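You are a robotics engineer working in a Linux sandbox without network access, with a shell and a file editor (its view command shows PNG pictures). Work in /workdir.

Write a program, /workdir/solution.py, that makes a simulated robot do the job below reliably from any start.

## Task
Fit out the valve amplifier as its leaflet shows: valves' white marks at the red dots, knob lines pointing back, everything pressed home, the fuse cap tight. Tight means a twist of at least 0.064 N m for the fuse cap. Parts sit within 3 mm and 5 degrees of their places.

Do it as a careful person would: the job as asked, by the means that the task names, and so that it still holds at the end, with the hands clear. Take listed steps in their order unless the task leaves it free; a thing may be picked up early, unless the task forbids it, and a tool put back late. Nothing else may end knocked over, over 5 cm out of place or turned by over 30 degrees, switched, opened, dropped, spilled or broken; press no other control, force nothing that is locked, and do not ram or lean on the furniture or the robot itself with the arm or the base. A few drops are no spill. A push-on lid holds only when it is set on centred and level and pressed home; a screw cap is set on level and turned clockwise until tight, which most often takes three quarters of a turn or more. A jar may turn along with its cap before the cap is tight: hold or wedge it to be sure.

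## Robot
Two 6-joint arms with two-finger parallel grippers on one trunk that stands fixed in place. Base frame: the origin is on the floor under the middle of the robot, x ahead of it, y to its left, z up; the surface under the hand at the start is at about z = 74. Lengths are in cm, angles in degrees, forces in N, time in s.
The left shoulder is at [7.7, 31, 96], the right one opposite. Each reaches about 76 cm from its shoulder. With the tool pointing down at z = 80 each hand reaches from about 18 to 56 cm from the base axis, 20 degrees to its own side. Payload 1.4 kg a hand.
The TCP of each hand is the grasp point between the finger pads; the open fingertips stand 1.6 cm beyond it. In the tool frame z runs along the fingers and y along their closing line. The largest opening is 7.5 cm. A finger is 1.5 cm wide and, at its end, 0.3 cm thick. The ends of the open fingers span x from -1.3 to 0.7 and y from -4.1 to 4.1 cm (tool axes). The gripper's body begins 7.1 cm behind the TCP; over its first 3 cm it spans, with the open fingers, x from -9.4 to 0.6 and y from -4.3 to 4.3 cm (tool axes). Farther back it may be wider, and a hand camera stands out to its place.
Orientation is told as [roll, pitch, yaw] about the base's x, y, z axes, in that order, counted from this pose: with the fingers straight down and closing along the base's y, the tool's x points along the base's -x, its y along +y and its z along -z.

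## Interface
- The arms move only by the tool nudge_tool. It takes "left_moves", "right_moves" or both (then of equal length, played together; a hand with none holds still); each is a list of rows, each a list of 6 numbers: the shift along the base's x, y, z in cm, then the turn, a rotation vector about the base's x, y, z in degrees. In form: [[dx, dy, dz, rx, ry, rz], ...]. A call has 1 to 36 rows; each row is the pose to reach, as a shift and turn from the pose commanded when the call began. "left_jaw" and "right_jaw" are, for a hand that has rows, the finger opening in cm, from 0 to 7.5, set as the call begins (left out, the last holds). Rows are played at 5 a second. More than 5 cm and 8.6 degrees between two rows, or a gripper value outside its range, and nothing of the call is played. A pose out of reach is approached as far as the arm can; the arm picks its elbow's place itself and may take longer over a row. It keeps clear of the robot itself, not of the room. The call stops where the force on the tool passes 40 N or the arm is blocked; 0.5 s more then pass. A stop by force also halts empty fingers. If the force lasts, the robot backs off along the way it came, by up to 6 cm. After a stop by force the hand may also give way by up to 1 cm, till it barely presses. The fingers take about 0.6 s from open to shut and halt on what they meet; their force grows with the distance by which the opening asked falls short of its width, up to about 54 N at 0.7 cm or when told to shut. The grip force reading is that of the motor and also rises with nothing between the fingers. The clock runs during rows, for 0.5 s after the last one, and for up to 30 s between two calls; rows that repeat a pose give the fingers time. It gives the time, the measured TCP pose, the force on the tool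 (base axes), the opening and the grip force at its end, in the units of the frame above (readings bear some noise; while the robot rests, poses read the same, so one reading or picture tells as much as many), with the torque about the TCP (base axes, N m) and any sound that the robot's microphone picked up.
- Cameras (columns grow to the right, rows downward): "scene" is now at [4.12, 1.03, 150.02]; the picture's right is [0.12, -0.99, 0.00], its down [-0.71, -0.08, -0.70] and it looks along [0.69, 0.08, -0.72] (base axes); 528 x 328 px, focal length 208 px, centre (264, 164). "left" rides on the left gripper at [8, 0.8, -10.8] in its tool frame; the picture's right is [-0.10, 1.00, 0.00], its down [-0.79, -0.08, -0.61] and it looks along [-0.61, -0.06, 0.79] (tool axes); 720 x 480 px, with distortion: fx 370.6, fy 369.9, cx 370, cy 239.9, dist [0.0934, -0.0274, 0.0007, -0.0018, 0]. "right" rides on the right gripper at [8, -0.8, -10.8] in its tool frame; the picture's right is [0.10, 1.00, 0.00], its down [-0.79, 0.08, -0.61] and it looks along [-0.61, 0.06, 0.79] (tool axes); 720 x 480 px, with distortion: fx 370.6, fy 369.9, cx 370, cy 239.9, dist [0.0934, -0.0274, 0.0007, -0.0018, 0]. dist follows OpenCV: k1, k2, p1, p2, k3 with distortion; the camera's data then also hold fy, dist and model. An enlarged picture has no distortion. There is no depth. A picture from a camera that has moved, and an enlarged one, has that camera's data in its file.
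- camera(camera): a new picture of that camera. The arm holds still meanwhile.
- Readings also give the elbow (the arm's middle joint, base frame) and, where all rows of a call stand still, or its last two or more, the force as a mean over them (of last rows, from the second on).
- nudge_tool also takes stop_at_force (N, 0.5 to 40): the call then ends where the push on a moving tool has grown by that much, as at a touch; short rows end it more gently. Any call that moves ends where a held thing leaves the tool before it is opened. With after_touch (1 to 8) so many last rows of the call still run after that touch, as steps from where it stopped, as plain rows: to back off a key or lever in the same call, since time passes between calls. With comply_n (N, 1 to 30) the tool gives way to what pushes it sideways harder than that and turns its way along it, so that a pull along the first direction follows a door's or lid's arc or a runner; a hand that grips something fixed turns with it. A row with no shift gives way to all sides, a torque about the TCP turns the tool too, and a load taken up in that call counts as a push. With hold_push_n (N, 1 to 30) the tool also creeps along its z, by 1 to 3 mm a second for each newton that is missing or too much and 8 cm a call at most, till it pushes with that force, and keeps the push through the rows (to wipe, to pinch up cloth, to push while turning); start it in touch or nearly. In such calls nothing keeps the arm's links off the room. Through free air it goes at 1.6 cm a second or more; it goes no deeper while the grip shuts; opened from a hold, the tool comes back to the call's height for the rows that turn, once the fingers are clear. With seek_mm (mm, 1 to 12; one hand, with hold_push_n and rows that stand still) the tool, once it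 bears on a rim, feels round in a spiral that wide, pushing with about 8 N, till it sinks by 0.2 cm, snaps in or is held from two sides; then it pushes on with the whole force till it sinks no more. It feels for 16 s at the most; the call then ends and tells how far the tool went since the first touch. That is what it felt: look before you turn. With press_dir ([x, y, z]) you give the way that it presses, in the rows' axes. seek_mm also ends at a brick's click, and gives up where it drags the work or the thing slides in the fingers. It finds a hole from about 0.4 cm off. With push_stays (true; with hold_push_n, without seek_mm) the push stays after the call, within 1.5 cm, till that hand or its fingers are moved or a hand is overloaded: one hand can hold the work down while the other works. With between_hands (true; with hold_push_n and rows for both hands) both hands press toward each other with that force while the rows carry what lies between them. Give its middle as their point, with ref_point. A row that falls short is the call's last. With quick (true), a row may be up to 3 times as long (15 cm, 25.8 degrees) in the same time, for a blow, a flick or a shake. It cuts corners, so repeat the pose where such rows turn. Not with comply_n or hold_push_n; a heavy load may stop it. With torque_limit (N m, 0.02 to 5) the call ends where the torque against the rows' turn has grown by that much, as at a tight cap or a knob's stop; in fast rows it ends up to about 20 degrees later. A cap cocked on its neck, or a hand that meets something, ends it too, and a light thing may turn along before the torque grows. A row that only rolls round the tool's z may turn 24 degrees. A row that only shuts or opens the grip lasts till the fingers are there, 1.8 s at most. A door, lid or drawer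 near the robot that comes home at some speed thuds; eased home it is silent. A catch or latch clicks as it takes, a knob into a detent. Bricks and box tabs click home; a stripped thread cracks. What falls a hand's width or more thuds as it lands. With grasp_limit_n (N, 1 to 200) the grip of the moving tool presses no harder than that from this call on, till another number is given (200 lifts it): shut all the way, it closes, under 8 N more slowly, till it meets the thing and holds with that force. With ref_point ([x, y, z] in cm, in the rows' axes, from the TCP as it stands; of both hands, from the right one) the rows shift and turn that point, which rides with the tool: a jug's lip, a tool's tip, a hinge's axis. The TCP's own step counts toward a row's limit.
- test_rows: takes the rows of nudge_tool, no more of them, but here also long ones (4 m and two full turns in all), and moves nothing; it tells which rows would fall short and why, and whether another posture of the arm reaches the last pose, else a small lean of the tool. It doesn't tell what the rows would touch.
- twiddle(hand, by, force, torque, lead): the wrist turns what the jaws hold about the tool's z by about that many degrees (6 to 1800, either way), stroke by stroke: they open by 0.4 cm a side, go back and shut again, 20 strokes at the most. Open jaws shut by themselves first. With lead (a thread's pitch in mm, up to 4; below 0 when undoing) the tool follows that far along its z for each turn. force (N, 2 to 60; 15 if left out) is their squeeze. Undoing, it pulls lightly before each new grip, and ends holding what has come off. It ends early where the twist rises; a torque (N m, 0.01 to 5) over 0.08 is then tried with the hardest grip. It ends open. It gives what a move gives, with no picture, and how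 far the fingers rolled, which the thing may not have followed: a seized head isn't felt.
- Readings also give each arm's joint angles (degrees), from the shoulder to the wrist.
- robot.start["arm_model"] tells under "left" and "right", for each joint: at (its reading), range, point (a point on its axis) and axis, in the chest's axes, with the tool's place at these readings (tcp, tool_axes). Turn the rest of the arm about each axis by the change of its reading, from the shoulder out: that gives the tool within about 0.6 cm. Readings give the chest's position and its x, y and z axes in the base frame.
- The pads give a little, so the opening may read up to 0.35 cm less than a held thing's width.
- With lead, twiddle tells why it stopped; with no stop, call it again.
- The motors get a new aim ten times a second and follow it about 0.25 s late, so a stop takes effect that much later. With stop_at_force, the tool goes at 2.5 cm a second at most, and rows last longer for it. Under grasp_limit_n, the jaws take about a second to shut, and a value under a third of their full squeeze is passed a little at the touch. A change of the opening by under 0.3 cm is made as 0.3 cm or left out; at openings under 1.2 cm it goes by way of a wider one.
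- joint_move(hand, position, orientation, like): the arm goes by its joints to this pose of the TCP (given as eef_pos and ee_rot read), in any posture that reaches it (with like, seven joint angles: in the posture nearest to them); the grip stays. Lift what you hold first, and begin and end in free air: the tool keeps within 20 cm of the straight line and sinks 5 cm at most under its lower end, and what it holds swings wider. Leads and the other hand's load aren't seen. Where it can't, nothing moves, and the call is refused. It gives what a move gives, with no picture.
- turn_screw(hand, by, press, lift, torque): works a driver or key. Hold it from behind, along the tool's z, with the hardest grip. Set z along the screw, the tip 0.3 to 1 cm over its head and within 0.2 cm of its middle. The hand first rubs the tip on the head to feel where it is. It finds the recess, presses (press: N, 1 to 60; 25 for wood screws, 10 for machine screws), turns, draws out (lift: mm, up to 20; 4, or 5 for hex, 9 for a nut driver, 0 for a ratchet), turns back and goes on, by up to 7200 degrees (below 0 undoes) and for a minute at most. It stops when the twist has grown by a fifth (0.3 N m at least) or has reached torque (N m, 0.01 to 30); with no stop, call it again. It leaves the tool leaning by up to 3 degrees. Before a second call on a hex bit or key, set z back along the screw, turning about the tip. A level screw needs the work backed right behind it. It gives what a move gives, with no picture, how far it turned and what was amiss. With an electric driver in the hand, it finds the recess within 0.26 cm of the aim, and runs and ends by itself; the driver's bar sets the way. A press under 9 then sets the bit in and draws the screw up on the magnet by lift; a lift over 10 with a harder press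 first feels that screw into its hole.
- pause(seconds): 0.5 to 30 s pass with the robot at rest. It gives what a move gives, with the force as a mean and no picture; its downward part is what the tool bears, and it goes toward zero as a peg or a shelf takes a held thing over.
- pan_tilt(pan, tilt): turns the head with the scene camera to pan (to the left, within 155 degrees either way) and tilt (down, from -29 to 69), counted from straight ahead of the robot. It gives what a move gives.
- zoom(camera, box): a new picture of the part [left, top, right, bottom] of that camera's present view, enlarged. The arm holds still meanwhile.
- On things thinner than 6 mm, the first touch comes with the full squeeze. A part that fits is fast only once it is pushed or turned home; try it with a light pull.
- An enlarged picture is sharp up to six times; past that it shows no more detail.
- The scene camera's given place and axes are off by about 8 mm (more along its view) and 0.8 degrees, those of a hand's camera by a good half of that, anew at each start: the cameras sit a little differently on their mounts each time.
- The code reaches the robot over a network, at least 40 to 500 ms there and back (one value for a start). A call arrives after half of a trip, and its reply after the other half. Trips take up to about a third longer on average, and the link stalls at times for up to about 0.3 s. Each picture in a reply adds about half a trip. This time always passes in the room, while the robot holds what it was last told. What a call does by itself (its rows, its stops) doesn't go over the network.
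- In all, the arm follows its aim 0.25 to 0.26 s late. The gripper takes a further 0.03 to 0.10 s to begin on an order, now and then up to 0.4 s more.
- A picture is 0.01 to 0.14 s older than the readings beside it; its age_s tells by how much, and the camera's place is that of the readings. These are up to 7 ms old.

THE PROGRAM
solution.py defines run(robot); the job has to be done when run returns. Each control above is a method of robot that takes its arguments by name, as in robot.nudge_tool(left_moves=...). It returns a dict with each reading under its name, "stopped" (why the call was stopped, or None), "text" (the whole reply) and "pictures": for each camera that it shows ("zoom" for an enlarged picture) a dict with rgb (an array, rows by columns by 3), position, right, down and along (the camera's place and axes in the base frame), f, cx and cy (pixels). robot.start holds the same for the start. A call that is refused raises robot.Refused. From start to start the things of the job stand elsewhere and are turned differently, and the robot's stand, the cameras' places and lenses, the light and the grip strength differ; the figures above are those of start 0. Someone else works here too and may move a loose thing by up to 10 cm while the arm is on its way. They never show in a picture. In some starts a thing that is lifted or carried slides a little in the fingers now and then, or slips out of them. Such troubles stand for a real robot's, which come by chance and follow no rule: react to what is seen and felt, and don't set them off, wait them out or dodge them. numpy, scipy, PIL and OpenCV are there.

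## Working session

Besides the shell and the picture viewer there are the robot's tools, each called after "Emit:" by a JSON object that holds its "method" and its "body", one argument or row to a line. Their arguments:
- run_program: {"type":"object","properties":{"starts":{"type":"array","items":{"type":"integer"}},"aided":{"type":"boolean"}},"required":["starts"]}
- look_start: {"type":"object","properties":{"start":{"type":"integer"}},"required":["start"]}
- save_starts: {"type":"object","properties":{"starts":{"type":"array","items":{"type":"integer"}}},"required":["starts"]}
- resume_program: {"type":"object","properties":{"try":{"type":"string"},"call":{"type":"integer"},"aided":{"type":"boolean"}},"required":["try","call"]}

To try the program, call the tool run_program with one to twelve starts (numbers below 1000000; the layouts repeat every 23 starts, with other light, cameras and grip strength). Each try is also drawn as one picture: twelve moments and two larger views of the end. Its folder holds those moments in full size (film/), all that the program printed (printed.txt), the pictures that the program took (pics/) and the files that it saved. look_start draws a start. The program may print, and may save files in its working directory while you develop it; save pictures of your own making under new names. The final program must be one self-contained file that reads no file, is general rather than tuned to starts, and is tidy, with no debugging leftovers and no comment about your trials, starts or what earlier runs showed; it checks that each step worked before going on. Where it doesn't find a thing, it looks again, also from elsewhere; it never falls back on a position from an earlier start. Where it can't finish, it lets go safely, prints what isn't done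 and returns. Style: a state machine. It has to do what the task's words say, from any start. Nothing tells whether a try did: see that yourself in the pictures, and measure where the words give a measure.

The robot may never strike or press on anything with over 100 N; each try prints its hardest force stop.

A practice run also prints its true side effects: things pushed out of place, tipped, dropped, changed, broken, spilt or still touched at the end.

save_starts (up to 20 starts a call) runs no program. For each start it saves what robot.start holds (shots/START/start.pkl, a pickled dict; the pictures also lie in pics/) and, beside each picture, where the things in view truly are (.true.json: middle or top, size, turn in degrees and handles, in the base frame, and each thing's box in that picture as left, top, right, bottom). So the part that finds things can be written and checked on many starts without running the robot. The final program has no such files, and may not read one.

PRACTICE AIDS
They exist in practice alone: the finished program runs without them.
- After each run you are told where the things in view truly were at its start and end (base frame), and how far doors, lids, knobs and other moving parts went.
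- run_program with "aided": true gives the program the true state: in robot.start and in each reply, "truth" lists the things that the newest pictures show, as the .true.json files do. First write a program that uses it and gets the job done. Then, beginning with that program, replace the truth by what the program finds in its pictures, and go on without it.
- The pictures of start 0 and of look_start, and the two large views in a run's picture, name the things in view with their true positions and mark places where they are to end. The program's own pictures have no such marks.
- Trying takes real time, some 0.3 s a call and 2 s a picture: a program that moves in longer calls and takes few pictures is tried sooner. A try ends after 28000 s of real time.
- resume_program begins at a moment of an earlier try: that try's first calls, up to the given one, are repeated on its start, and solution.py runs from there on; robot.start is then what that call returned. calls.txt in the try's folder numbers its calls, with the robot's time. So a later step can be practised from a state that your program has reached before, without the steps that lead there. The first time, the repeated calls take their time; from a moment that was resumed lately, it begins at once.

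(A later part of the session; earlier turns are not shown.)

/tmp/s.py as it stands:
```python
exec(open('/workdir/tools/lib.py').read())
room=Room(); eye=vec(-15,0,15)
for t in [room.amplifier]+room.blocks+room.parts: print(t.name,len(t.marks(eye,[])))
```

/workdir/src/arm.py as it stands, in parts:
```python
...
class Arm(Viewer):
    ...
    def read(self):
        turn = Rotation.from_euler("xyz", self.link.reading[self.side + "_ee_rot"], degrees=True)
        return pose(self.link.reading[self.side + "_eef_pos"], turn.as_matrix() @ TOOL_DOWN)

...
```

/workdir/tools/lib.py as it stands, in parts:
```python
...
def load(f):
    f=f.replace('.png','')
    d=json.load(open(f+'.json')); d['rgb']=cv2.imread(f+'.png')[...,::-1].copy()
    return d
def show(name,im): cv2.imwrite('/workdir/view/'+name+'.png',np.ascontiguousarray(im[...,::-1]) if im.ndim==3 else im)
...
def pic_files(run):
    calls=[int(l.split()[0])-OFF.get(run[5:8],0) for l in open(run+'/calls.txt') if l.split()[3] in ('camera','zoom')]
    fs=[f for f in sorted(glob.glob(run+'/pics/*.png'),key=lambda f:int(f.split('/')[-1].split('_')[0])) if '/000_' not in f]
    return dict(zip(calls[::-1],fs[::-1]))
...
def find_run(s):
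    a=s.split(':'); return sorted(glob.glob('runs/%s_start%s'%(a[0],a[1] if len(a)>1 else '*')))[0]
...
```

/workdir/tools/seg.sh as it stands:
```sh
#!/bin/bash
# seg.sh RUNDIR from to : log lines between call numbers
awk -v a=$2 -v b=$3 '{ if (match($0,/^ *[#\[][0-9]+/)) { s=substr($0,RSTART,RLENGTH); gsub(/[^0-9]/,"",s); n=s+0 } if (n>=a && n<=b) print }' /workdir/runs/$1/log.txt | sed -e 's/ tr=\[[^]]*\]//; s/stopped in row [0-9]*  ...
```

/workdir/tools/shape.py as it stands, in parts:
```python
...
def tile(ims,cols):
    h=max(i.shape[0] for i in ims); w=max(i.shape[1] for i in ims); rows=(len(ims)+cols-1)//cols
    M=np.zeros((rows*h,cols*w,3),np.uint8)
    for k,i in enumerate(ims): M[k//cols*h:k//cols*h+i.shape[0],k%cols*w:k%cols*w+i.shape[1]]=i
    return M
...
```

```bash
cd /workdir && W=200 tools/seg.sh 049_start109 73 92 | grep -v "nudge\|joint\|pan_t" | cut -c1-150 | head -14; cat tools/meas.py | head -20 | cut -c1-200; python3 - <<'EOF'
exec(open('/workdir/tools/lib.py').read())
run=find_run('049:109'); f=pic_files(run)
ims=[cv2.resize(load(f[n])['rgb'],(440,293)) for n in (13,32,37,42,47,57,73,81,86) if n in f]
show('a',tile(ims,3)); print([n for n in f if 70<n<95])
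EOF
```

```text
 #73 measure rectifier guess=[ 49.67 -22.11] -> [ 49.72 -22.15] -2 s=0.50/381 like=0.00 m=0 0.2s
 #73 measure rectifier guess=[ 50.21 -14.93] -> [ 50.28 -14.99] 23 s=0.68/381 like=0.00 m=-1 0.2s
 #73 measure rectifier guess=[ 56.85 -22.65] -> [ 56.9 -22.7] -45 s=0.76/357 like=0.00 m=-1 0.2s
 #73 measure rectifier guess=[ 57.39 -15.47] -> [ 57.43 -15.53] -8 s=0.72/287 like=0.00 m=0 0.2s
 #73 measure output R guess=[ 49.67 -22.11] -> [ 49.72 -22.15] -2 s=0.48/391 like=0.00 m=0 0.2s
 #73 measure output R guess=[ 50.21 -14.93] -> [ 50.27 -14.99] 23* s=0.78/391 like=0.00 m=1 0.2s
 #73 measure output R guess=[ 56.85 -22.65] -> [ 56.91 -22.7 ] -45* s=0.80/374 like=0.00 m=1 0.2s
 #73 measure output R guess=[ 57.39 -15.47] -> [ 57.42 -15.52] -8 s=0.62/303 like=0.00 m=0 0.2s
 #73 measure output L guess=[ 49.67 -22.11] -> [ 49.72 -22.15] -2 s=0.48/391 like=0.00 m=0 0.2s
 #73 measure output L guess=[ 50.21 -14.93] -> [ 50.27 -14.99] 23* s=0.78/391 like=0.00 m=1 0.2s
 #73 measure output L guess=[ 56.85 -22.65] -> [ 56.91 -22.7 ] -45* s=0.80/374 like=0.00 m=1 0.2s
 #73 measure output L guess=[ 57.39 -15.47] -> [ 57.42 -15.52] -8 s=0.62/303 like=0.00 m=0 0.2s
 #73 measure driver guess=[ 49.67 -22.11] -> [ 49.72 -22.15] 37* s=0.82/387 like=0.00 m=1 0.2s
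 #73 measure driver guess=[ 50.21 -14.93] -> [ 50.27 -14.99] 23 s=0.64/384 like=0.00 m=-1 0.2s
exec(open('/workdir/tools/lib.py').read())
# usage: meas.py run[:start] n... : draws the last measurement of each thing in these pictures
ims=[]
for a in sys.argv[1:]:
    if ':' in a: run=find_run(a); K=kept(run); F=pic_files(run); continue
    n=int(a); last={k['name']:k for k in K if k['kind']=='measure' and k['n']==n}; v=View(load(F[n])); im=(255*(v.rgb/255)**.75).astype(np.uint8); im=cv2.resize(im,None,fx=2,fy=2,interpolation=cv2.INT
    for k in last.values():
        j=job_of(k); th=[t for t in [j.room.amplifier]+j.room.parts+j.room.blocks if t.name==k['name']][0]
        T=k['T']@pose(rotation=rot_z(bearing(k['place'][:3,0])-bearing(((j.head.camera if k['viewer']=='scene' else k['guess']@inverse(k['T']))@k['T'])[:3,0]))) if k['viewer']=='scene' else k['T']
        m=th.marks(inverse(T)[:3,3],[]); P=v.project(apply(T,m.points))*2+.5; allp+=list(P)
        if 'raw' not in os.environ:
            for p in P[::3]: cv2.circle(im,tuple(np.round(p).astype(int)),0,(0,255,0),-1)
    allp=np.array(allp); lo=np.maximum(allp.min(0)-60,0).astype(int); hi=(allp.max(0)+60).astype(int); im=im[lo[1]:hi[1],lo[0]:hi[0]]
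    s=min(520/im.shape[1],520/im.shape[0]); im=cv2.resize(im,None,fx=s,fy=s,interpolation=cv2.INTER_AREA); o=np.zeros((520,520,3),np.uint8); o[:im.shape[0],:im.shape[1]]=im[:520,:520]
    cv2.putText(o,'%s %d %s'%(run[5:],n,' '.join('%.2f'%k['support'] for k in last.values())),(3,14),0,.5,(255,255,0),1); ims.append(o)
show('a',tile(ims,min(3,len(ims))))
[90, 87, 83, 82, 78, 77, 73, 72, 71]
```

View /workdir/view/a.png

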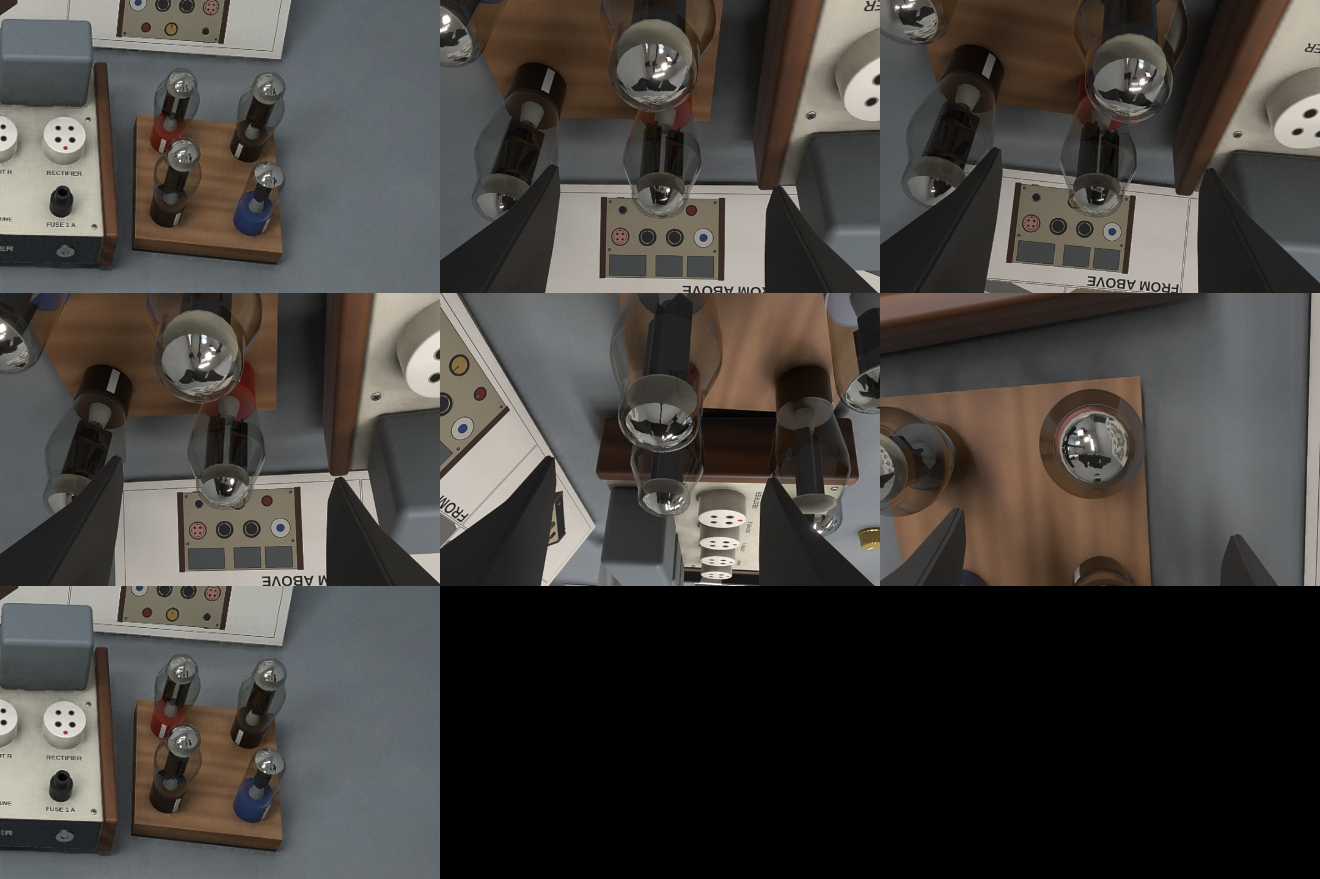

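```bash
cd /workdir && W=210 tools/seg.sh 049_start114 281 330 | grep -v "joint\|sight amp\|slid shield.*dheld=\[0. 0. 0. 0\|nudge2 " | cut -c1-165; for r in 100 102 109 110; do grep -A12 "\] press shield" runs/049_start$r/log.txt | grep "nudge\([3-9]\|[1-9][0-9]\) " | sed -e 's/ tr=\[[^]]*\]//; s/stopped in row [0-9]* ([a-z]* hand): //; s/; the commanded pose is now the measured one//; s/  */ /g' | cut -c1-150; done; grep -h "approach shield" runs/04[459]*/log.txt | sed 's/.*(//' | tr '\n' ' '
```

```text
 #281 sight rectifier 0.65/97 dtool=[-0.03 0.04 -0.07 0.16 0.07 0.03] at=[52.92 -5.72 80.9 ] 1 d=[0. 0. 0. 0.] T(53.8, -6.9, 84.6)/0/0 off=[ 0.02 0.09 2.04 0.58 -0.1
 #281 sight output R 0.58/401 dtool=[-0.02 -0.02 0.01 -0.03 0.03 -0. ] at=[52.86 0.07 80.9 ] 4 d=[0. 0. 0. 3.06] T(53.8, -1.1, 84.9)/0/0 off=[ 0. 0.06 2.05 0.55 -0.0
 #281 sight output L 0.66/392 dtool=[-0.02 0.01 -0.01 0.02 0.03 -0.02] at=[52.81 5.87 80.9 ] 1 d=[0. 0. 0. 0.] T(53.8, 4.7, 84.9)/0/0 off=[-0.02 0.08 2.04 0.58 -0.04
 #282 nudge1 off=[-0.11 -0.04 2.01 0.52 0.07 0.05] Fz=-1 Mz=0.01 o=3.9/33.0 T(53.7, 10.8, 86.0)/18/0 
 #283 nudge1 off=[-0.03 0.07 2.04 0.58 -0.04 0.21] Fz=-0 Mz=0.02 o=3.9/33.6 T(53.8, 10.8, 86.0)/18/1 
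 #284 nudge1 off=[-0.05 -0.09 2.05 0.28 0.02 -0.05] Fz=-0 Mz=0.05 o=3.9/34.1 T(53.8, 10.7, 86.1)/18/0 
 #285 sight rectifier 0.63/118 dtool=[-0.02 0.05 -0.07 0.17 0.07 0.06] at=[52.92 -5.72 80.9 ] 1 d=[0. 0. 0. 0.] T(53.8, -6.9, 84.6)/0/0 off=[-0.02 -0.06 2.04 0.32 0.
 #285 sight output R 0.61/401 dtool=[-0.02 -0.03 0.01 -0.04 0.02 -0.02] at=[52.86 0.07 80.9 ] 4 d=[0. 0. 0. 0.] T(53.8, -1.1, 84.9)/0/0 off=[-0.04 -0.09 2.05 0.28 0.
 #285 sight output L 0.68/392 dtool=[-0.01 0.01 -0.01 0.02 0.04 0. ] at=[52.81 5.87 80.9 ] 1 d=[0. 0. 0. 0.] T(53.8, 4.7, 84.9)/0/0 off=[-0.06 -0.08 2.04 0.3 0.06 -0
 #286 nudge1 off=[ 0.17 -0.06 2.13 0.34 -0.46 0.11] Fz=-1 Mz=0.03 o=3.9/33.7 T(53.9, 10.7, 86.1)/18/1 
 #287 nudge1 off=[-0.17 0.14 1.96 0.66 0.29 0.14] Fz=-0 Mz=-0.02 o=3.9/33.8 T(53.6, 10.8, 86.0)/18/1 
 #288 nudge1 off=[-0.19 0.05 1.99 0.59 0.3 0.07] Fz=-0 Mz=-0.01 o=3.9/33.8 T(53.7, 10.8, 86.0)/18/1 
 #289 sight rectifier 0.67/119 dtool=[ 0.02 0.03 0.01 0.05 -0.04 0.08] at=[52.92 -5.72 80.9 ] 1 d=[0. 0. 0. 0.] T(53.8, -6.9, 84.6)/0/0 off=[-0.16 0.08 2. 0.64 0.26 
 #289 sight output R 0.63/401 dtool=[-0.01 -0.04 0.02 -0.06 -0. -0.01] at=[52.86 0.07 80.9 ] 4 d=[0. 0. 0. 0.] T(53.8, -1.1, 84.9)/0/0 off=[-0.17 0.04 2.02 0.58 0.26
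 #289 sight output L 0.64/393 dtool=[-0.01 0.01 -0.01 0.02 0.03 -0.01] at=[52.81 5.87 80.9 ] 1 d=[0. 0. 0. 0.] T(53.8, 4.7, 84.9)/0/0 off=[-0.19 0.05 2. 0.6 0.29 0.1
 #290 nudge1 off=[ 0.01 -0.06 2.07 0.44 -0.09 0.17] Fz=-0 Mz=-0.02 o=3.9/33.9 T(53.8, 10.7, 86.1)/18/0 
 #291 sight rectifier 0.69/110 dtool=[-0.02 0.04 -0.06 0.14 0.06 0.03] at=[52.92 -5.72 80.9 ] 1 d=[0. 0. 0. 0.] T(53.8, -6.9, 84.6)/0/0 off=[ 0.03 -0.02 2.09 0.51 -0
 #291 sight output R 0.61/404 dtool=[-0.02 -0.03 0. -0.04 0.02 -0.03] at=[52.86 0.07 80.9 ] 4 d=[0. 0. 0. 0.] T(53.8, -1.1, 84.9)/0/0 off=[ 0.01 -0.05 2.09 0.47 -0.0
 #291 sight output L 0.64/393 dtool=[-0.01 0.01 -0.02 0.02 0.04 -0.02] at=[52.81 5.87 80.9 ] 1 d=[0. 0. 0. 0.] T(53.8, 4.7, 84.9)/0/0 off=[-0. -0.04 2.07 0.49 -0.05 
[291] insert shield 
 #292 nudge6 off=[ 0.17 -0.06 1.62 0.49 -0.05 0.09] Fz=2 Mz=0.02 o=3.9/34.2 T(54.0, 10.6, 85.7)/18/0 
 #293 nudge7 off=[ 0.29 -0.13 1.52 0.68 0.11 0.12] Fz=3 Mz=0.05 o=3.87/33.4 T(54.1, 10.6, 85.7)/19/1 
 #294 height 1.49 read 1.52 at 3.0 N T(54.1, 10.6, 85.7)/19/1
[294] press shield 
 #295 nudge6 off=[ 0.79 -0.22 1.38 0.53 -1.19 -0.45] Fz=4 Mz=0.02 o=3.9/33.7 T(54.3, 10.5, 85.6)/18/4 the arm was blocked
 #299 sight output R 0.59/404 dtool=[-0.01 -0.05 0.02 -0.08 0. -0.05] at=[52.86 0.07 80.9 ] 4 d=[0. 0. 0. 0.] T(53.8, -1.1, 84.9)/0/0 off=[ 0.81 -0.27 1.5 0.42 -1.28
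 #299 sight output L 0.62/398 dtool=[-0.01 0. -0. -0. 0.02 0.03] at=[52.81 5.87 80.9 ] 1 d=[0. 0. 0. 0.] T(53.8, 4.7, 84.9)/0/0 off=[ 0.79 -0.27 1.49 0.41 -1.26 -0.4
 #299 slid shield 0.90/103 dheld=[-0.68 0.21 -0.16 1.58 5.04 0.01] off=[ 0.11 -0.05 1.32 2.01 3.77 -0.41] 1.1s
 #300 held shield 0.96/66 dheld=[ 0.01 -0.01 0.27 -0.01 0.04 0. ] off=[ 0.14 -0.06 1.59 2.01 3.82 -0.41] 0.0s
 #301 nudge6 off=[ 0.67 -0.21 1.57 0.31 -1.15 -0.55] Fz=3 Mz=-0.05 o=3.9/33.8 T(54.3, 10.6, 85.7)/18/1 the arm was blocked
 #305 sight output R 0.59/404 dtool=[-0.04 0.02 -0.06 0.07 0.09 0.01] at=[52.86 0.07 80.9 ] 4 d=[0. 0. 0. 0.] T(53.8, -1.1, 84.9)/0/0 off=[ 0.69 -0.21 1.64 0.31 -1.2
 #305 sight output L 0.60/401 dtool=[-0.01 0.02 -0.02 0.04 0.03 -0.02] at=[52.81 5.87 80.9 ] 1 d=[0. 0. 0. 0.] T(53.8, 4.7, 84.9)/0/0 off=[ 0.67 -0.19 1.62 0.36 -1.1
 #306 held shield 0.97/63 dheld=[-0.38 0.06 0.05 0.46 2.99 -0.01] off=[ 0.29 -0.13 1.67 0.82 1.8 -0.35] 0.0s
 #307 nudge8 off=[ 0.82 -0.25 1.45 -0.4 -1.43 -0.45] Fz=2 Mz=0.01 o=3.9/34.0 T(54.3, 10.6, 85.7)/18/2 the arm was blocked
 #311 sight output R 0.57/388 dtool=[ 0. 0.03 0.01 0.02 -0.02 0.06] at=[52.86 0.07 80.9 ] 4 d=[0. 0. 0. 0.] T(53.8, -1.1, 84.9)/0/0 off=[ 0.73 -0.2 1.58 -0.19 -1.19 
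 #311 sight output L 0.59/401 dtool=[-0.01 -0.01 -0.01 0.01 0.01 -0.06] at=[52.81 5.87 80.9 ] 1 d=[0. 0. 0. 0.] T(53.8, 4.7, 84.9)/0/0 off=[ 0.72 -0.2 1.56 -0.18 -1.
 #312 held shield 0.93/60 dheld=[-0.59 0.1 0.1 0.76 4.59 -0.01] off=[ 0.13 -0.1 1.65 0.59 3.41 -0.41] 0.0s
 #313 nudge7 off=[ 0.47 -0.2 1.6 -0.4 -1.31 -0.44] Fz=2 Mz=-0.01 o=3.9/34.5 T(54.1, 10.7, 85.7)/18/1 the arm was blocked
 #317 sight output R 0.58/367 dtool=[-0.03 0.02 0.03 -0.05 0.02 0.12] at=[52.86 0.07 80.9 ] 4 d=[0. 0. 0. 0.] T(53.8, -1.1, 84.9)/0/0 off=[ 0.45 -0.09 1.69 -0.19 -1.
 #317 sight output L 0.61/412 dtool=[ 0. -0.03 -0. -0.02 -0.01 -0.09] at=[52.81 5.87 80.9 ] 1 d=[0. 0. 0. 0.] T(53.8, 4.7, 84.9)/0/0 off=[ 0.45 -0.12 1.69 -0.22 -1.1
 #318 held shield 0.90/60 dheld=[-0.22 0.04 0.1 0.3 1.76 -0. ] off=[ 0.23 -0.09 1.78 0.09 0.65 -0.27] 0.0s
 #319 nudge10 off=[-0.86 0.15 -0.21 0.55 2.28 -0.8 ] Fz=1 Mz=-0.01 o=3.93/35.1 T(53.6, 10.8, 84.6)/19/3 the arm was blocked
 #323 sight rectifier 0.75/127 dtool=[-0.01 0.04 -0.04 0.11 0.04 0.07] at=[52.92 -5.72 80.9 ] 1 d=[0. 0. 0. 0.] T(53.8, -6.9, 84.6)/0/0 off=[-0.89 0.22 -0.58 0.7 3.0
 #323 sight output R 0.64/411 dtool=[-0. -0.03 0.03 -0.04 -0.03 -0.03] at=[52.86 0.07 80.9 ] 4 d=[0. 0. 0. 0.] T(53.8, -1.1, 84.9)/0/0 off=[-0.89 0.19 -0.56 0.66 2.9
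 #323 sight output L 0.68/350 dtool=[-0.03 0.05 -0.01 0.06 0.04 0.09] at=[52.81 5.87 80.9 ] 1 d=[0. 0. 0. 0.] T(53.8, 4.7, 84.9)/0/0 off=[-0.92 0.25 -0.57 0.72 3.03 
 #323 slid shield 0.96/79 dheld=[ 0.83 -0.17 0.74 -1.05 -5.24 0. ] off=[-0.05 0.07 0.12 -0.37 -2.2 -0.72] 1.0s
 #324 held shield 0.95/79 dheld=[ 0.04 -0.01 0.03 -0.11 -0.51 -0. ] off=[-0.01 0.05 0.15 -0.48 -2.71 -0.72] 0.0s
 #325 nudge9 off=[ 0.1 0.02 -0.31 -0.32 -1.43 -0.47] Fz=5 Mz=0.06 o=3.9/33.5 T(53.8, 10.8, 84.0)/19/0 the arm was blocked heard: snap
[328] release shield 
 #329 nudge4 off=[ 0.08 -0.04 -0.15 -0.3 -1.34 -0.57] Fz=-0 Mz=-0.05 o=4.89/0.1 T(53.8, 10.8, 84.0)/19/0 
 #330 nudge7 p=[52.47 12.01 90.52] Fz=-1 Mz=-0.02 o=4.89/0.1 T(53.8, 10.8, 84.0)/19/0 
[330] check shield 
 #234 nudge6 t=368 off=[-0.43 0.05 -0.02 0.21 0.78 0.01] Fz=2 Mz=0.02 o=3.98/39.6 T(53.7, 10.8, 84.2)/7/1 the arm was blocked
 #240 nudge6 t=375 off=[-0. -0.05 -0.08 -0. -0.35 -0.05] Fz=5 Mz=0.01 o=3.98/39.0 T(53.8, 10.8, 84.0)/7/0 the arm was blocked heard: snap
 #304 nudge4 t=448 off=[-1.22 0.33 -0.05 0.17 1.75 0.16] Fz=16 Mz=0.02 o=4.0/37.7 T(30.1, 45.4, 84.2)/50/6 
 #305 nudge7 t=450 off=[-0.73 0.14 0.21 -0.15 0.8 0.08] Fz=2 Mz=0.02 o=4.0/37.6 T(30.1, 45.5, 84.3)/50/5 
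 #309 nudge4 t=455 off=[-0.26 0.16 -0.18 0.27 0.43 0.19] Fz=19 Mz=0.06 o=4.0/37.5 T(30.4, 45.7, 84.0)/50/0 heard: snap
 #310 nudge24 t=460 off=[-0.18 0. -0.59 0.03 -1.11 0.2 ] Fz=16 Mz=0.0 o=3.98/37.1 T(30.4, 45.7, 84.0)/47/0 
 #311 nudge6 t=462 off=[ 0.21 0.01 -0.45 0.01 -1.91 0.34] Fz=-2 Mz=0.0 o=3.98/38.1 T(30.4, 45.7, 84.0)/47/0 
 #313 nudge4 t=466 off=[ 0.22 0.02 -0.44 0.1 -1.92 0.37] Fz=-1 Mz=0.02 o=4.9/0.1 T(30.4, 45.7, 84.0)/47/0 
 #321 nudge7 t=566 off=[-0.88 0.27 -0.43 0.71 1.39 -0.31] Fz=-0 Mz=0.0 o=4.0/36.9 T(53.5, 10.9, 84.2)/-4/4 the arm was blocked
 #327 nudge6 t=577 off=[-0.15 0.09 -0.37 0.23 0.04 -0.23] Fz=4 Mz=0.06 o=4.0/37.5 T(53.8, 10.8, 84.0)/-4/0 the arm was blocked heard: snap
 #265 nudge4 t=358 off=[-1.66 0.29 -0.22 0.35 3.13 -0.24] Fz=16 Mz=0.03 o=3.88/31.8 T(30.1, 45.4, 84.2)/74/5 
 #266 nudge8 t=360 off=[-0.8 0.16 0.21 0.1 1.41 -0.12] Fz=2 Mz=0.01 o=3.88/31.5 T(30.1, 45.4, 84.2)/74/5 
 #270 nudge4 t=365 off=[-0.6 0.17 -0.34 0.46 1.02 -0.12] Fz=18 Mz=-0.05 o=3.88/31.4 T(30.4, 45.7, 84.0)/74/0 heard: snap
 #271 nudge24 t=370 off=[-0.38 -0.05 -0.61 -0.28 -0.72 -0.16] Fz=17 Mz=-0.11 o=3.88/31.8 T(30.4, 45.7, 84.0)/73/0 
 #272 nudge7 t=372 off=[ 0.17 -0.06 -0.45 -0.22 -1.82 -0.06] Fz=1 Mz=-0.02 o=3.88/32.1 T(30.4, 45.7, 84.0)/73/0 
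'left', 25, 15, 0, 0.7, None) 'right', 25, 30, 0, 1.1, None) 'right', 35, 15, 0, 1.7, None) 'left', 45, -15, -10, 2.3, None) 'left', 40, -15, -10, 1.5, None) 'left', 40, 0, -10, 1.7, None) 'left', 40, 0, -10, 1.5, None) 'left', 45, 0, -10, 2.0, None) 'left', 35, -15, -10, 1.3, None) 'left', 35, -15, -10, 1.3, None) 'left', 40, -15, -10, 1.5, None) 'left', 25, 0, -10, 0.7, None) 'left', 50, -15, -20, 2.6, None) 'left', 30, 0, 0, 0.7, None) 'left', 45, 0, -20, 2.5, None) 'left', 45, -45, -10, 2.1, None) 'it is not where it was') 'left', 40, 0, -10, 1.6, None) 'right', 35, 60, 0, 2.1, None) 'left', 40, 0, -10, 1.9, None) 
```

```bash
cd /workdir && wc -l src/*.py && cat b.sh mk.sh && cat src/job.py
```

```text
   319 src/arm.py
   155 src/find.py
   493 src/job.py
   149 src/kin.py
     2 src/main.py
    60 src/model.py
   272 src/parts.py
   270 src/plan.py
   147 src/see.py
   363 src/vision.py
  2230 total
#!/bin/bash
cd /workdir; ./mk.sh src/{kin,vision,model,parts,arm,plan,see,find,job}.py exp/{aid,dbg}.py "$@"
#!/bin/bash
# concatenate parts into solution.py
cd /workdir
out=""
for f in "$@"; do cat $f; echo; echo; done > solution.py
python3 -m py_compile solution.py
# ----------------------------------------------------------------- the job

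FLEX = 0.03    # cm that the readings sink for each newton of push, beyond what the hand truly does
HOVER = 0.5    # cm between a held part and the opening that it is aimed at
OUTWARD = (-0.04, -0.15, 0.05, -0.25, -0.08, 0.12)    # cm by which the tries at an opening are aimed away from the arm
THREAD, PITCH = 0.3, 0.15    # cm that the fuse cap sinks on its thread: in all, and in one turn
TIGHT = 0.13   # N m by which a tight cap's twist stands over that of a running one
PUSHES = ((25, 0), (23, 2), (32, 0), (25, 3.5), (37, 0), (37, 0))    # N of each press, and degrees by which it rocks
FOLDED = (0.0, 102.0, 78.0, 90.0, 0.0)    # joint angles of a parked arm, from the shoulder on
PATIENCE = 7   # setbacks with one part after which the job is given up


class Job:
    """The state machine: each state is a method that returns the next one."""

    def __init__(self, robot):
        self.link = Link(robot)
        self.head, self.arms = Head(self.link), [Arm(self.link, side) for side in ("left", "right")]
        self.room = Room()
        self.oriented = set()
        self.coverage = self.part = self.arm = self.plan = self.origin = self.sweep = None
        self.gate = self.misses = self.setbacks = 0
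        self.turned, self.twists = 0.0, []

    def run(self):
        state = self.prepare
        for _ in range(3000):
            try:
                state = state()
            except (Trouble, self.link.robot.Refused) as trouble:
                print(f"{self.part.name if self.part else 'at the outset'}: {trouble}")
                self.setbacks += 1
                state = self.recover if self.setbacks <= PATIENCE + 3 else None
            if state is None:
                break
        left = [part.name for part in self.room.parts if part.holder is not self.room.amplifier]
        print("Not fitted: " + ", ".join(left) if left else "All parts are fitted.")

    # ---- moves and looks that the states share

    def travel(self, arm, goal, jaw=None):
        skin = Gripper(max(arm.opening, jaw or 0)).skin()
        carried = self.part if arm.held is not None else None
        if carried is not None:
            skin = np.r_[skin, apply(arm.held, carried.skin())]
        route = plan_route(arm, goal, skin, self.room.solids(without=carried))
        if route is None:
            raise Trouble("there is no free way")
        arm.glide(route, rest=1, jaw=jaw)

    def park(self, arm, work):
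        """Fold the arm and swing it aside, away from the place of work."""
        heading = bearing(work[:3, 3] - arm.kinematics.foot) + (65 if arm.side == "left" else -65)
        goal = arm.belief.tool(np.r_[arm.kinematics.side * np.clip(heading, -120, 120), FOLDED])
        if np.linalg.norm(difference(goal, arm.tool)[:3]) > 6:
            self.travel(arm, goal)

    def overlook(self, work, zone):
        """The head's view of a zone round a place of work, with the arms out of the way."""
        for arm in self.arms:
            self.park(arm, work)
        self.head.face(work[:3, 3])
        return Outlook(self.head, self.head.close_up(apply(work, zone.corners()), 0.0), self.room)

    def take_up(self, arm):
        """Make this the working arm; on first use it looks at the amplifier to learn where its hand truly is."""
        self.arm, amplifier = arm, self.room.amplifier
        for each in self.arms:
            each.anchor()
        self.park(self.arms[arm is self.arms[0]], amplifier.place)
        seen = 2 * (arm in self.oriented)
        for distance, lean, turn in ((34, 10, 0), (22, 25, 0), (28, 15, 30), (28, 15, -30)):
            if seen < 2:
                _, goal = plan_view(self.room, [arm], apply(amplifier.place, (-3, 0, PLATE)), distance, turn, lean)
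                if goal is not None:
                    self.travel(arm, goal, jaw=7.5)
                    seen += sight(arm, arm.picture(), amplifier, self.room).support > GOOD
        if not seen:
            raise Trouble("the hand camera does not find the amplifier")
        self.oriented.add(arm)

    def go_and_view(self, arms, point, distance, turn, lean):
        """Bring one of the arms' cameras to where it sees a point; tell whether one can."""
        arm, goal = plan_view(self.room, arms, point, distance, turn, lean)
        if arm is not None:
            self.take_up(arm)
            self.travel(arm, goal, jaw=7.5)
        return arm is not None

    def glance(self):
        """A picture of the working hand; the amplifier in it, if any, tells where the hand is."""
        view = self.arm.picture()
        if in_sight(self.arm, self.room.amplifier, self.room) > 0.15:
            sight(self.arm, view, self.room.amplifier, self.room)
        return view

    def grasp_pose(self, back=0.0):
        plan = self.plan
        return self.part.place @ self.part.hold(plan.pick_heading, plan.lean, back + SHALLOW * (plan.spot is not None))

    def seat_pose(self, height, turn=0.0):
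        """The tool's pose that holds the part this high over its seat."""
        return self.room.seat(self.part) @ pose((0, 0, height), rot_z(turn)) @ inverse(self.arm.held)

    def resting_place(self):
        """Where the held part may be stood: on its plan's spot, or else where the hand took it from."""
        joints, held = self.origin
        return self.arm.belief.tool(joints) @ held if self.plan.spot is None else self.plan.spot

    def offset(self):
        """Shift and turn of the held part from its seat."""
        return own_step(self.arm.tool @ self.arm.held, self.room.seat(self.part))

    def over_seat(self):
        return np.linalg.norm(self.offset()[:2]) < 2

    def heading(self):
        """The hand's heading, counted from that of the part's seat."""
        return bearing((inverse(self.room.seat(self.part)) @ self.arm.tool)[:3, 1]) - 90

    def tip(self):
        """The lowest point of the held part, in the tool's frame."""
        return apply(self.arm.held, (0, 0, -self.part.hangs))

    def holding(self):
        """Whether the fingers are on the part, which may have slid to where it is thinner."""
        width = self.part.width
        return min(width - 0.45, 0.6 * width) < self.arm.opening < 2 * self.part.body.radius + 0.25

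    def look_at_part(self):
        arm, part, guide, view = self.arm, self.part, self.part.guide, self.glance()
        within = inverse(guide.place) @ part.place
        if in_sight(arm, guide, self.room) > 0.25 and sight(arm, view, guide, self.room).support < GOOD:
            raise Trouble("it is not where it was")
        part.place = guide.place @ within

    def look_at_held(self, view):
        """Find the part in the hand, and measure in an enlarged picture how it sits there."""
        arm, part = self.arm, self.part
        if not self.holding():
            raise Trouble("it is not in the hand")
        sight_slid(arm, view, part, self.room)
        part.place = arm.tool @ arm.held
        close_up = arm.close_up(apply(part.place, [(0, 0, -part.hangs), (0, 0, min(part.body.top, 3.2))]), 1.5)
        return sight_held(arm, close_up, part, self.room).support > GOOD

    def look_at_seat(self, view):
        """Measure the amplifier, by its big valves too where little of it shows."""
        arm, room = self.arm, self.room
        self.part.place, guides = arm.tool @ arm.held, [room.amplifier]
        if in_sight(arm, room.amplifier, room) < 0.15:
            guides += [valve for valve in room.riders(room.amplifier)[:3] if in_sight(arm, valve, room) > 0.2]
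        return max(sight(arm, view, guide, room).support for guide in guides) > GOOD

    def doubt(self, reason):
        """A setback at first; if the same doubt outlasts looking anew, the work goes on."""
        if self.setbacks < 2:
            raise Trouble(reason)

    def height_under_load(self, force):
        """How high the held part is over its seat while the hand presses on it."""
        arm, part = self.arm, self.part
        part.place = arm.tool @ arm.held
        fit = sight_bent(arm, arm.picture(), self.room, force)
        if fit.support < GOOD:
            return self.offset()[2] + FLEX * force
        return (inverse(arm.mount @ fit.T @ part.seat) @ arm.held)[2, 3]

    def draw_out(self):
        """Take the held part up off its seat, pulling harder where it sticks."""
        arm, clear = self.arm, self.part.gates[0] + 3.0
        for pull in (0.0, 15.0, 28.0):
            if self.offset()[2] < clear - 1.5:
                arm.bear(-pull, self.tip(), self.seat_pose(0.0))
                arm.line(shifted(arm.tool, UP * max(clear - self.offset()[2], 0.0)), step=0.4)

    def let_go(self):
        """Open the fingers and take them up and off the part."""
        arm, part = self.arm, self.part
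        part.place = arm.tool @ arm.held
        arm.grip(part.width + 0.8)
        arm.held = self.sweep = None
        arm.line(shifted(arm.tool, UP * (part.body.top - part.grip_height + 3.0)), step=0.8)

    # ---- states

    def prepare(self):
        for arm in self.arms:
            if not calibrate_mount(arm, arm.lens):
                calibrate_mount(arm, arm.picture())
        return self.find_amplifier

    def find_amplifier(self):
        amplifier, ahead = self.room.amplifier, self.link.reading["head pan, tilt"][0]
        wide, near = Box((-35, -55, 0), (35, 55, 0)), Box((-20, -25, 0), (20, 25, 0))
        for pan in (0, 25, -25, 60, -60, 0):
            work = pose(rotation=rot_z(ahead + pan)) @ pose((54, 0, TABLE))
            guesses = self.overlook(work, wide).guesses(amplifier, work, wide)
            finding = self.overlook(guesses[0], near).find(amplifier, guesses[0], near) if guesses else None
            if finding is not None:
                self.room.place_amplifier(finding.place)
                self.head.error, self.head.doubt = inverse(self.head.lens.pose) @ finding.place @ inverse(finding.fit.T), 0.2
                return self.survey
        raise Trouble("the amplifier is not to be seen")

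    def survey(self):
        """Look the table over with the head; what has left its place is looked for anew."""
        room, amplifier = self.room, self.room.amplifier
        outlook = self.overlook(amplifier.place, ZONE)
        finding = outlook.measure(amplifier, amplifier.place, outlook.close_up(amplifier, [amplifier.place]), 0.3)
        if finding.fit.support < GOOD:
            return self.find_amplifier
        if np.linalg.norm(difference(finding.place, amplifier.place) * (1, 1, 1, 0, 0, 0.25)) > 0.3:
            room.place_amplifier(finding.place)
        if self.arm is not None and self.arm.held is not None:
            return self.carry
        for thing in room.standing():
            if thing.place is not None and thing.likeness > 0.4 and outlook.likeness_in_place(thing) < 0.5 * thing.likeness:
                room.forget(thing)
        outlook.look_for(room.missing())
        for thing in room.standing():
            thing.likeness = 0.0 if thing.place is None else outlook.likeness_in_place(thing)
        self.coverage = Coverage(room)
        self.coverage.note(outlook)
        return self.search

    def search(self):
        """Look for what is still missing with a hand camera, each time where least has been seen."""
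        if not self.room.missing() or self.coverage.looks > 14:
            return self.choose
        if self.go_and_view(self.arms, self.coverage.next_spot(), 30, 0, 0):
            outlook = Outlook(self.arm, self.glance(), self.room)
            outlook.look_for(self.room.missing())
            self.coverage.note(outlook)
        return self.search

    def choose(self):
        """Take the leaflet's next part in hand, and settle the arm and the hold for it."""
        part = self.part = next(part for part in self.room.parts if part.holder is not self.room.amplifier)
        if part.place is None:
            raise Trouble("it is not to be found")
        if part.badge and not part.turn_seen:
            return self.inspect
        self.plan = Planner(self.room, self.arms, part).best()
        if self.plan is None:
            raise Trouble("no hold reaches both the part and its seat")
        known = self.plan.arm in self.oriented
        self.take_up(self.plan.arm)
        return self.approach if known else self.choose

    def inspect(self):
        """Look at the part from one side after another until its stripe shows."""
        part = self.part
        ahead = own_step(part.place, self.room.amplifier.place)[5]
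        for turn in (-35, 35, -70, 70, 0, -130, 130):
            if self.go_and_view(self.arms, apply(part.place, UP), 22, ahead + turn, 20):
                outlook = Outlook(self.arm, self.glance(), self.room)
                if part.holder is None:
                    outlook.look_for([part])
                else:
                    outlook.fill(part.holder)
                if part.turn_seen:
                    return self.choose
        raise Trouble("its stripe is not to be seen")

    def approach(self):
        arm, part, planned = self.arm, self.part, self.part.place
        self.travel(arm, self.grasp_pose(part.standoff + 3), jaw=part.width + SLACK)
        arm.belief.aim_at(part.guide)
        self.look_at_part()
        return self.choose if part.badge and abs(own_step(part.place, planned)[5]) > 10 else self.reach

    def reach(self):
        arm = self.arm
        for back, step, within in ((0.6 * self.part.standoff, 0.8, 0.2), (0.0, 0.3, 0.1)):
            arm.line(self.grasp_pose(back), step=step)
            arm.settle(self.grasp_pose(back), self.part.pad, within)
            self.look_at_part()
        arm.settle(self.grasp_pose(), self.part.pad, 0.1)
        return self.grasp

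    def grasp(self):
        arm, part = self.arm, self.part
        arm.grip(0, rows=8, grasp_limit_n=part.squeeze)
        if not -0.45 < arm.opening - part.width < 0.25:
            raise Trouble("the fingers did not close on it")
        arm.belief.aim_at(None)
        self.link.sounds.clear()
        arm.held = inverse(arm.tool) @ part.place @ pose(rotation=rot_z(self.plan.pick_heading - self.plan.seat_heading))
        self.origin = arm.joints, arm.held.copy()
        arm.held[1, 3] -= apply(arm.held, (0, 0, part.grip_height))[1]
        return self.lift

    def lift(self):
        arm, start = self.arm, self.arm.tool
        if self.plan.spot is not None:
            arm.line(start @ pose((0, 0, -7)), step=0.5)
            return self.set_aside
        if self.over_seat():
            self.draw_out()
            return self.survey
        arm.line(shifted(start, UP * (self.part.draw + 1.0)), step=0.3)
        arm.line(shifted(start, UP * 5.0))
        return self.carry

    def set_aside(self):
        """Stand the held part down, feeling round for the hole where it came out of one."""
        arm, part = self.arm, self.part
        self.travel(arm, shifted(self.resting_place() @ inverse(arm.held), UP * (part.draw + 3.0)))
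        self.look_at_held(self.glance())
        spot = self.resting_place()
        hover = shifted(spot @ inverse(arm.held), part.draw * UP + HOVER * arm.arc(self.tip()))
        arm.line(hover, step=0.6)
        arm.settle(hover, self.tip(), 0.1)
        arm.sink(self.tip(), HOVER + 0.2)
        if part.draw:
            arm.feel_for_hole()
        arm.relax()
        self.let_go()
        part.place, part.likeness = pose(np.r_[part.place[:2, 3], spot[2, 3]], rot_z(bearing(part.place[:3, 0]))), 0.0
        return self.survey if self.setbacks < PATIENCE else self.finish

    def carry(self):
        self.gate = self.misses = 0
        self.travel(self.arm, self.seat_pose(self.part.gates[0] + 3.0))
        view = self.arm.picture()
        found = self.look_at_seat(view)
        if not self.look_at_held(view):
            raise Trouble("it is not to be seen between the fingers")
        if not found:
            self.doubt("its seat is not where it was")
        return self.align

    def align(self):
        """Hover where the shoulder alone would lower the part into its next opening."""
        arm, part = self.arm, self.part
        gate, arc = part.gates[self.gate], arm.arc(self.tip())
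        aside = OUTWARD[self.misses] * unit((part.place[:3, 3] - arm.kinematics.foot) * (1, 1, 0))
        arm.line(shifted(self.seat_pose(gate), aside + (HOVER + 0.3) * arc), step=0.6)
        found = []
        while len(found) < 5:
            arm.settle(shifted(self.seat_pose(gate), aside + HOVER * arc), self.tip(), 0.07, 3, arc)
            view = arm.picture()
            found.append(self.look_at_seat(view))
            if (len(found) > 1 or self.look_at_held(view)) and found[-1]:
                miss = apply(arm.tool, self.tip()) - apply(self.seat_pose(gate), self.tip()) - aside
                if np.linalg.norm(miss - miss[2] * arc) < part.leeway:
                    break
        if not any(found):
            self.doubt("its seat is not where it was")
        return self.insert

    def insert(self):
        arm, part = self.arm, self.part
        gate = part.gates[self.gate]
        for depth in part.probes:
            arm.sink(self.tip(), self.offset()[2] - gate + depth)
            if self.offset()[2] < gate - 0.4:
                break
        if part.shove:
            arm.bear(part.shove, self.tip(), self.seat_pose(0.0))
        height = self.height_under_load(part.shove or 2.5 * depth)
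        if part.shove:
            arm.relax()
        if height < gate - 0.2:
            self.gate += 1
            return self.align if self.gate < len(part.gates) else getattr(self, part.fastening)
        self.misses += 1
        if self.misses == len(OUTWARD):
            raise Trouble("the part does not go in")
        arm.sink(self.tip(), -1.0)
        return self.align

    def press(self):
        """Press ever harder, and rock, until the part snaps home; in the end its height alone has to tell."""
        for force, rock in PUSHES:
            self.arm.bear(force, self.tip(), self.seat_pose(0.0), rock)
            self.arm.relax()
            if self.link.snapped():
                return self.release
            view = self.arm.picture()
            seen = self.look_at_seat(view) & self.look_at_held(view)
        if seen and self.setbacks >= 3 and self.offset()[2] < 0.2:
            return self.release
        raise Trouble("it does not go home")

    def lower(self):
        """Take the fuse as far down its bore as the fingers can; it slides the rest of the way."""
        self.arm.line(self.seat_pose(0.55), step=0.25)
        if self.height_under_load(2.0) > 1.1:
            raise Trouble("the fuse sticks in its holder")
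        self.arm.relax()
        return self.release

    def set_on(self):
        """Bring the cap down on the start of its thread."""
        self.arm.sink(self.tip(), self.offset()[2] + 0.5)
        if self.height_under_load(3.0) > THREAD + 0.2:
            raise Trouble("the cap does not reach its thread")
        self.turned, self.twists = 0.0, []
        self.sweep = plan_sweep(self.room, self.arm, self.part, self.plan)
        return self.screw

    def screw(self):
        """One clockwise stroke. On a tight cap the fingers slip, and the twist stays high."""
        arm, seat = self.arm, self.room.seat(self.part)
        start, stroke = inverse(seat) @ arm.tool, self.heading() - self.sweep[0]
        path = [seat @ pose(rotation=rot_z(-turn)) @ start for turn in np.linspace(0, stroke, 2 + int(stroke / 4))[1:]]
        arm.follow(path, push=2.5, point=self.tip(), rest=2)
        self.turned += stroke
        self.twists.append(self.link.reading[arm.side + "_torque"][2])
        arm.relax()
        if len(self.twists) > 4 and min(self.twists[-2:]) > np.median(self.twists[:-2]) + TIGHT:
            return self.release
        if self.turned > 1300:
            raise Trouble("the cap does not get tight")
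        return self.regrip

    def regrip(self):
        arm, part, seat = self.arm, self.part, self.room.seat(self.part)
        rise = max(THREAD - PITCH * self.turned / 360, 0.0) + 0.1
        arm.grip(part.width + 1.0)
        low, high = self.heading(), self.sweep[1]
        path = [seat @ pose((0, 0, rise)) @ part.hold(heading, self.plan.lean)
                for heading in np.linspace(low, high, 2 + int(abs(high - low) / 6))]
        arm.follow(path[1:])
        sight(arm, arm.picture(), self.room.amplifier, self.room)
        arm.settle(path[-1], part.pad, 0.1, 3)
        arm.relax()
        arm.grip(0, rows=5, grasp_limit_n=part.squeeze)
        if not self.holding():
            raise Trouble("the fingers did not close on it")
        arm.held = inverse(arm.tool) @ seat @ pose((0, 0, rise - 0.1))
        return self.screw

    def release(self):
        self.let_go()
        return self.check

    def check(self):
        """See, from another side if need be, that the part has stayed on its seat."""
        arm, part, seat = self.arm, self.part, self.room.seat(self.part)
        part.place = seat
        for turn in (None, 0, 40, -40):
            if turn is None or self.go_and_view([arm], apply(seat, UP), 20, turn, 25):
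                fit, off = sight_seated(arm, self.glance(), part, self.room)
                if fit.support > GOOD and abs(off[5]) > part.askew and self.setbacks < 2:
                    part.place = seat @ pose(rotation=rot_z(off[5]))
                    return self.retake
                if self.link.snapped() or fit.support > GOOD and abs(off[2]) < 0.25:
                    part.holder, self.setbacks = self.room.amplifier, 0
                    return self.finish if part is self.room.parts[-1] else self.survey
        raise Trouble("it is not on its seat")

    def retake(self):
        """Go back for a knob whose line points astray, to pull it off and set it on anew."""
        self.plan = self.plan._replace(pick_heading=self.plan.seat_heading)
        self.setbacks += 1
        return self.approach

    def recover(self):
        """Get clear after a setback; then try again, with the part still in hand or by looking for it anew."""
        arm, part, again = self.arm, self.part, self.setbacks < PATIENCE
        for each in self.arms:
            each.anchor()
            each.belief.aim_at(None)
        if self.sweep is not None:
            if again:
                return self.regrip
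            self.let_go()
        elif arm is not None and arm.held is not None and self.holding():
            if self.link.snapped():
                return self.release
            if self.over_seat():
                self.draw_out()
            keep = part.holder is not None or self.setbacks % 3 and self.plan.spot is None
            return self.survey if again and keep else self.set_aside
        elif part is not None and part.holder is not self.room.amplifier:
            if arm is not None and part.place is not None and np.linalg.norm(arm.tool[:3, 3] - part.place[:3, 3]) < part.standoff + part.body.top:
                arm.grip(max(arm.opening, part.width + SLACK))
                arm.line(arm.tool @ pose((0, 0, -part.standoff)), step=0.8)
            if arm is not None:
                arm.held = None
            self.room.forget(part)
        if not again:
            return self.finish
        return self.survey if self.room.amplifier.place is not None else self.find_amplifier

    def finish(self):
        """Take the hands clear."""
        if self.room.amplifier.place is not None:
            for arm in self.arms:
                self.park(arm, self.room.amplifier.place)
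```

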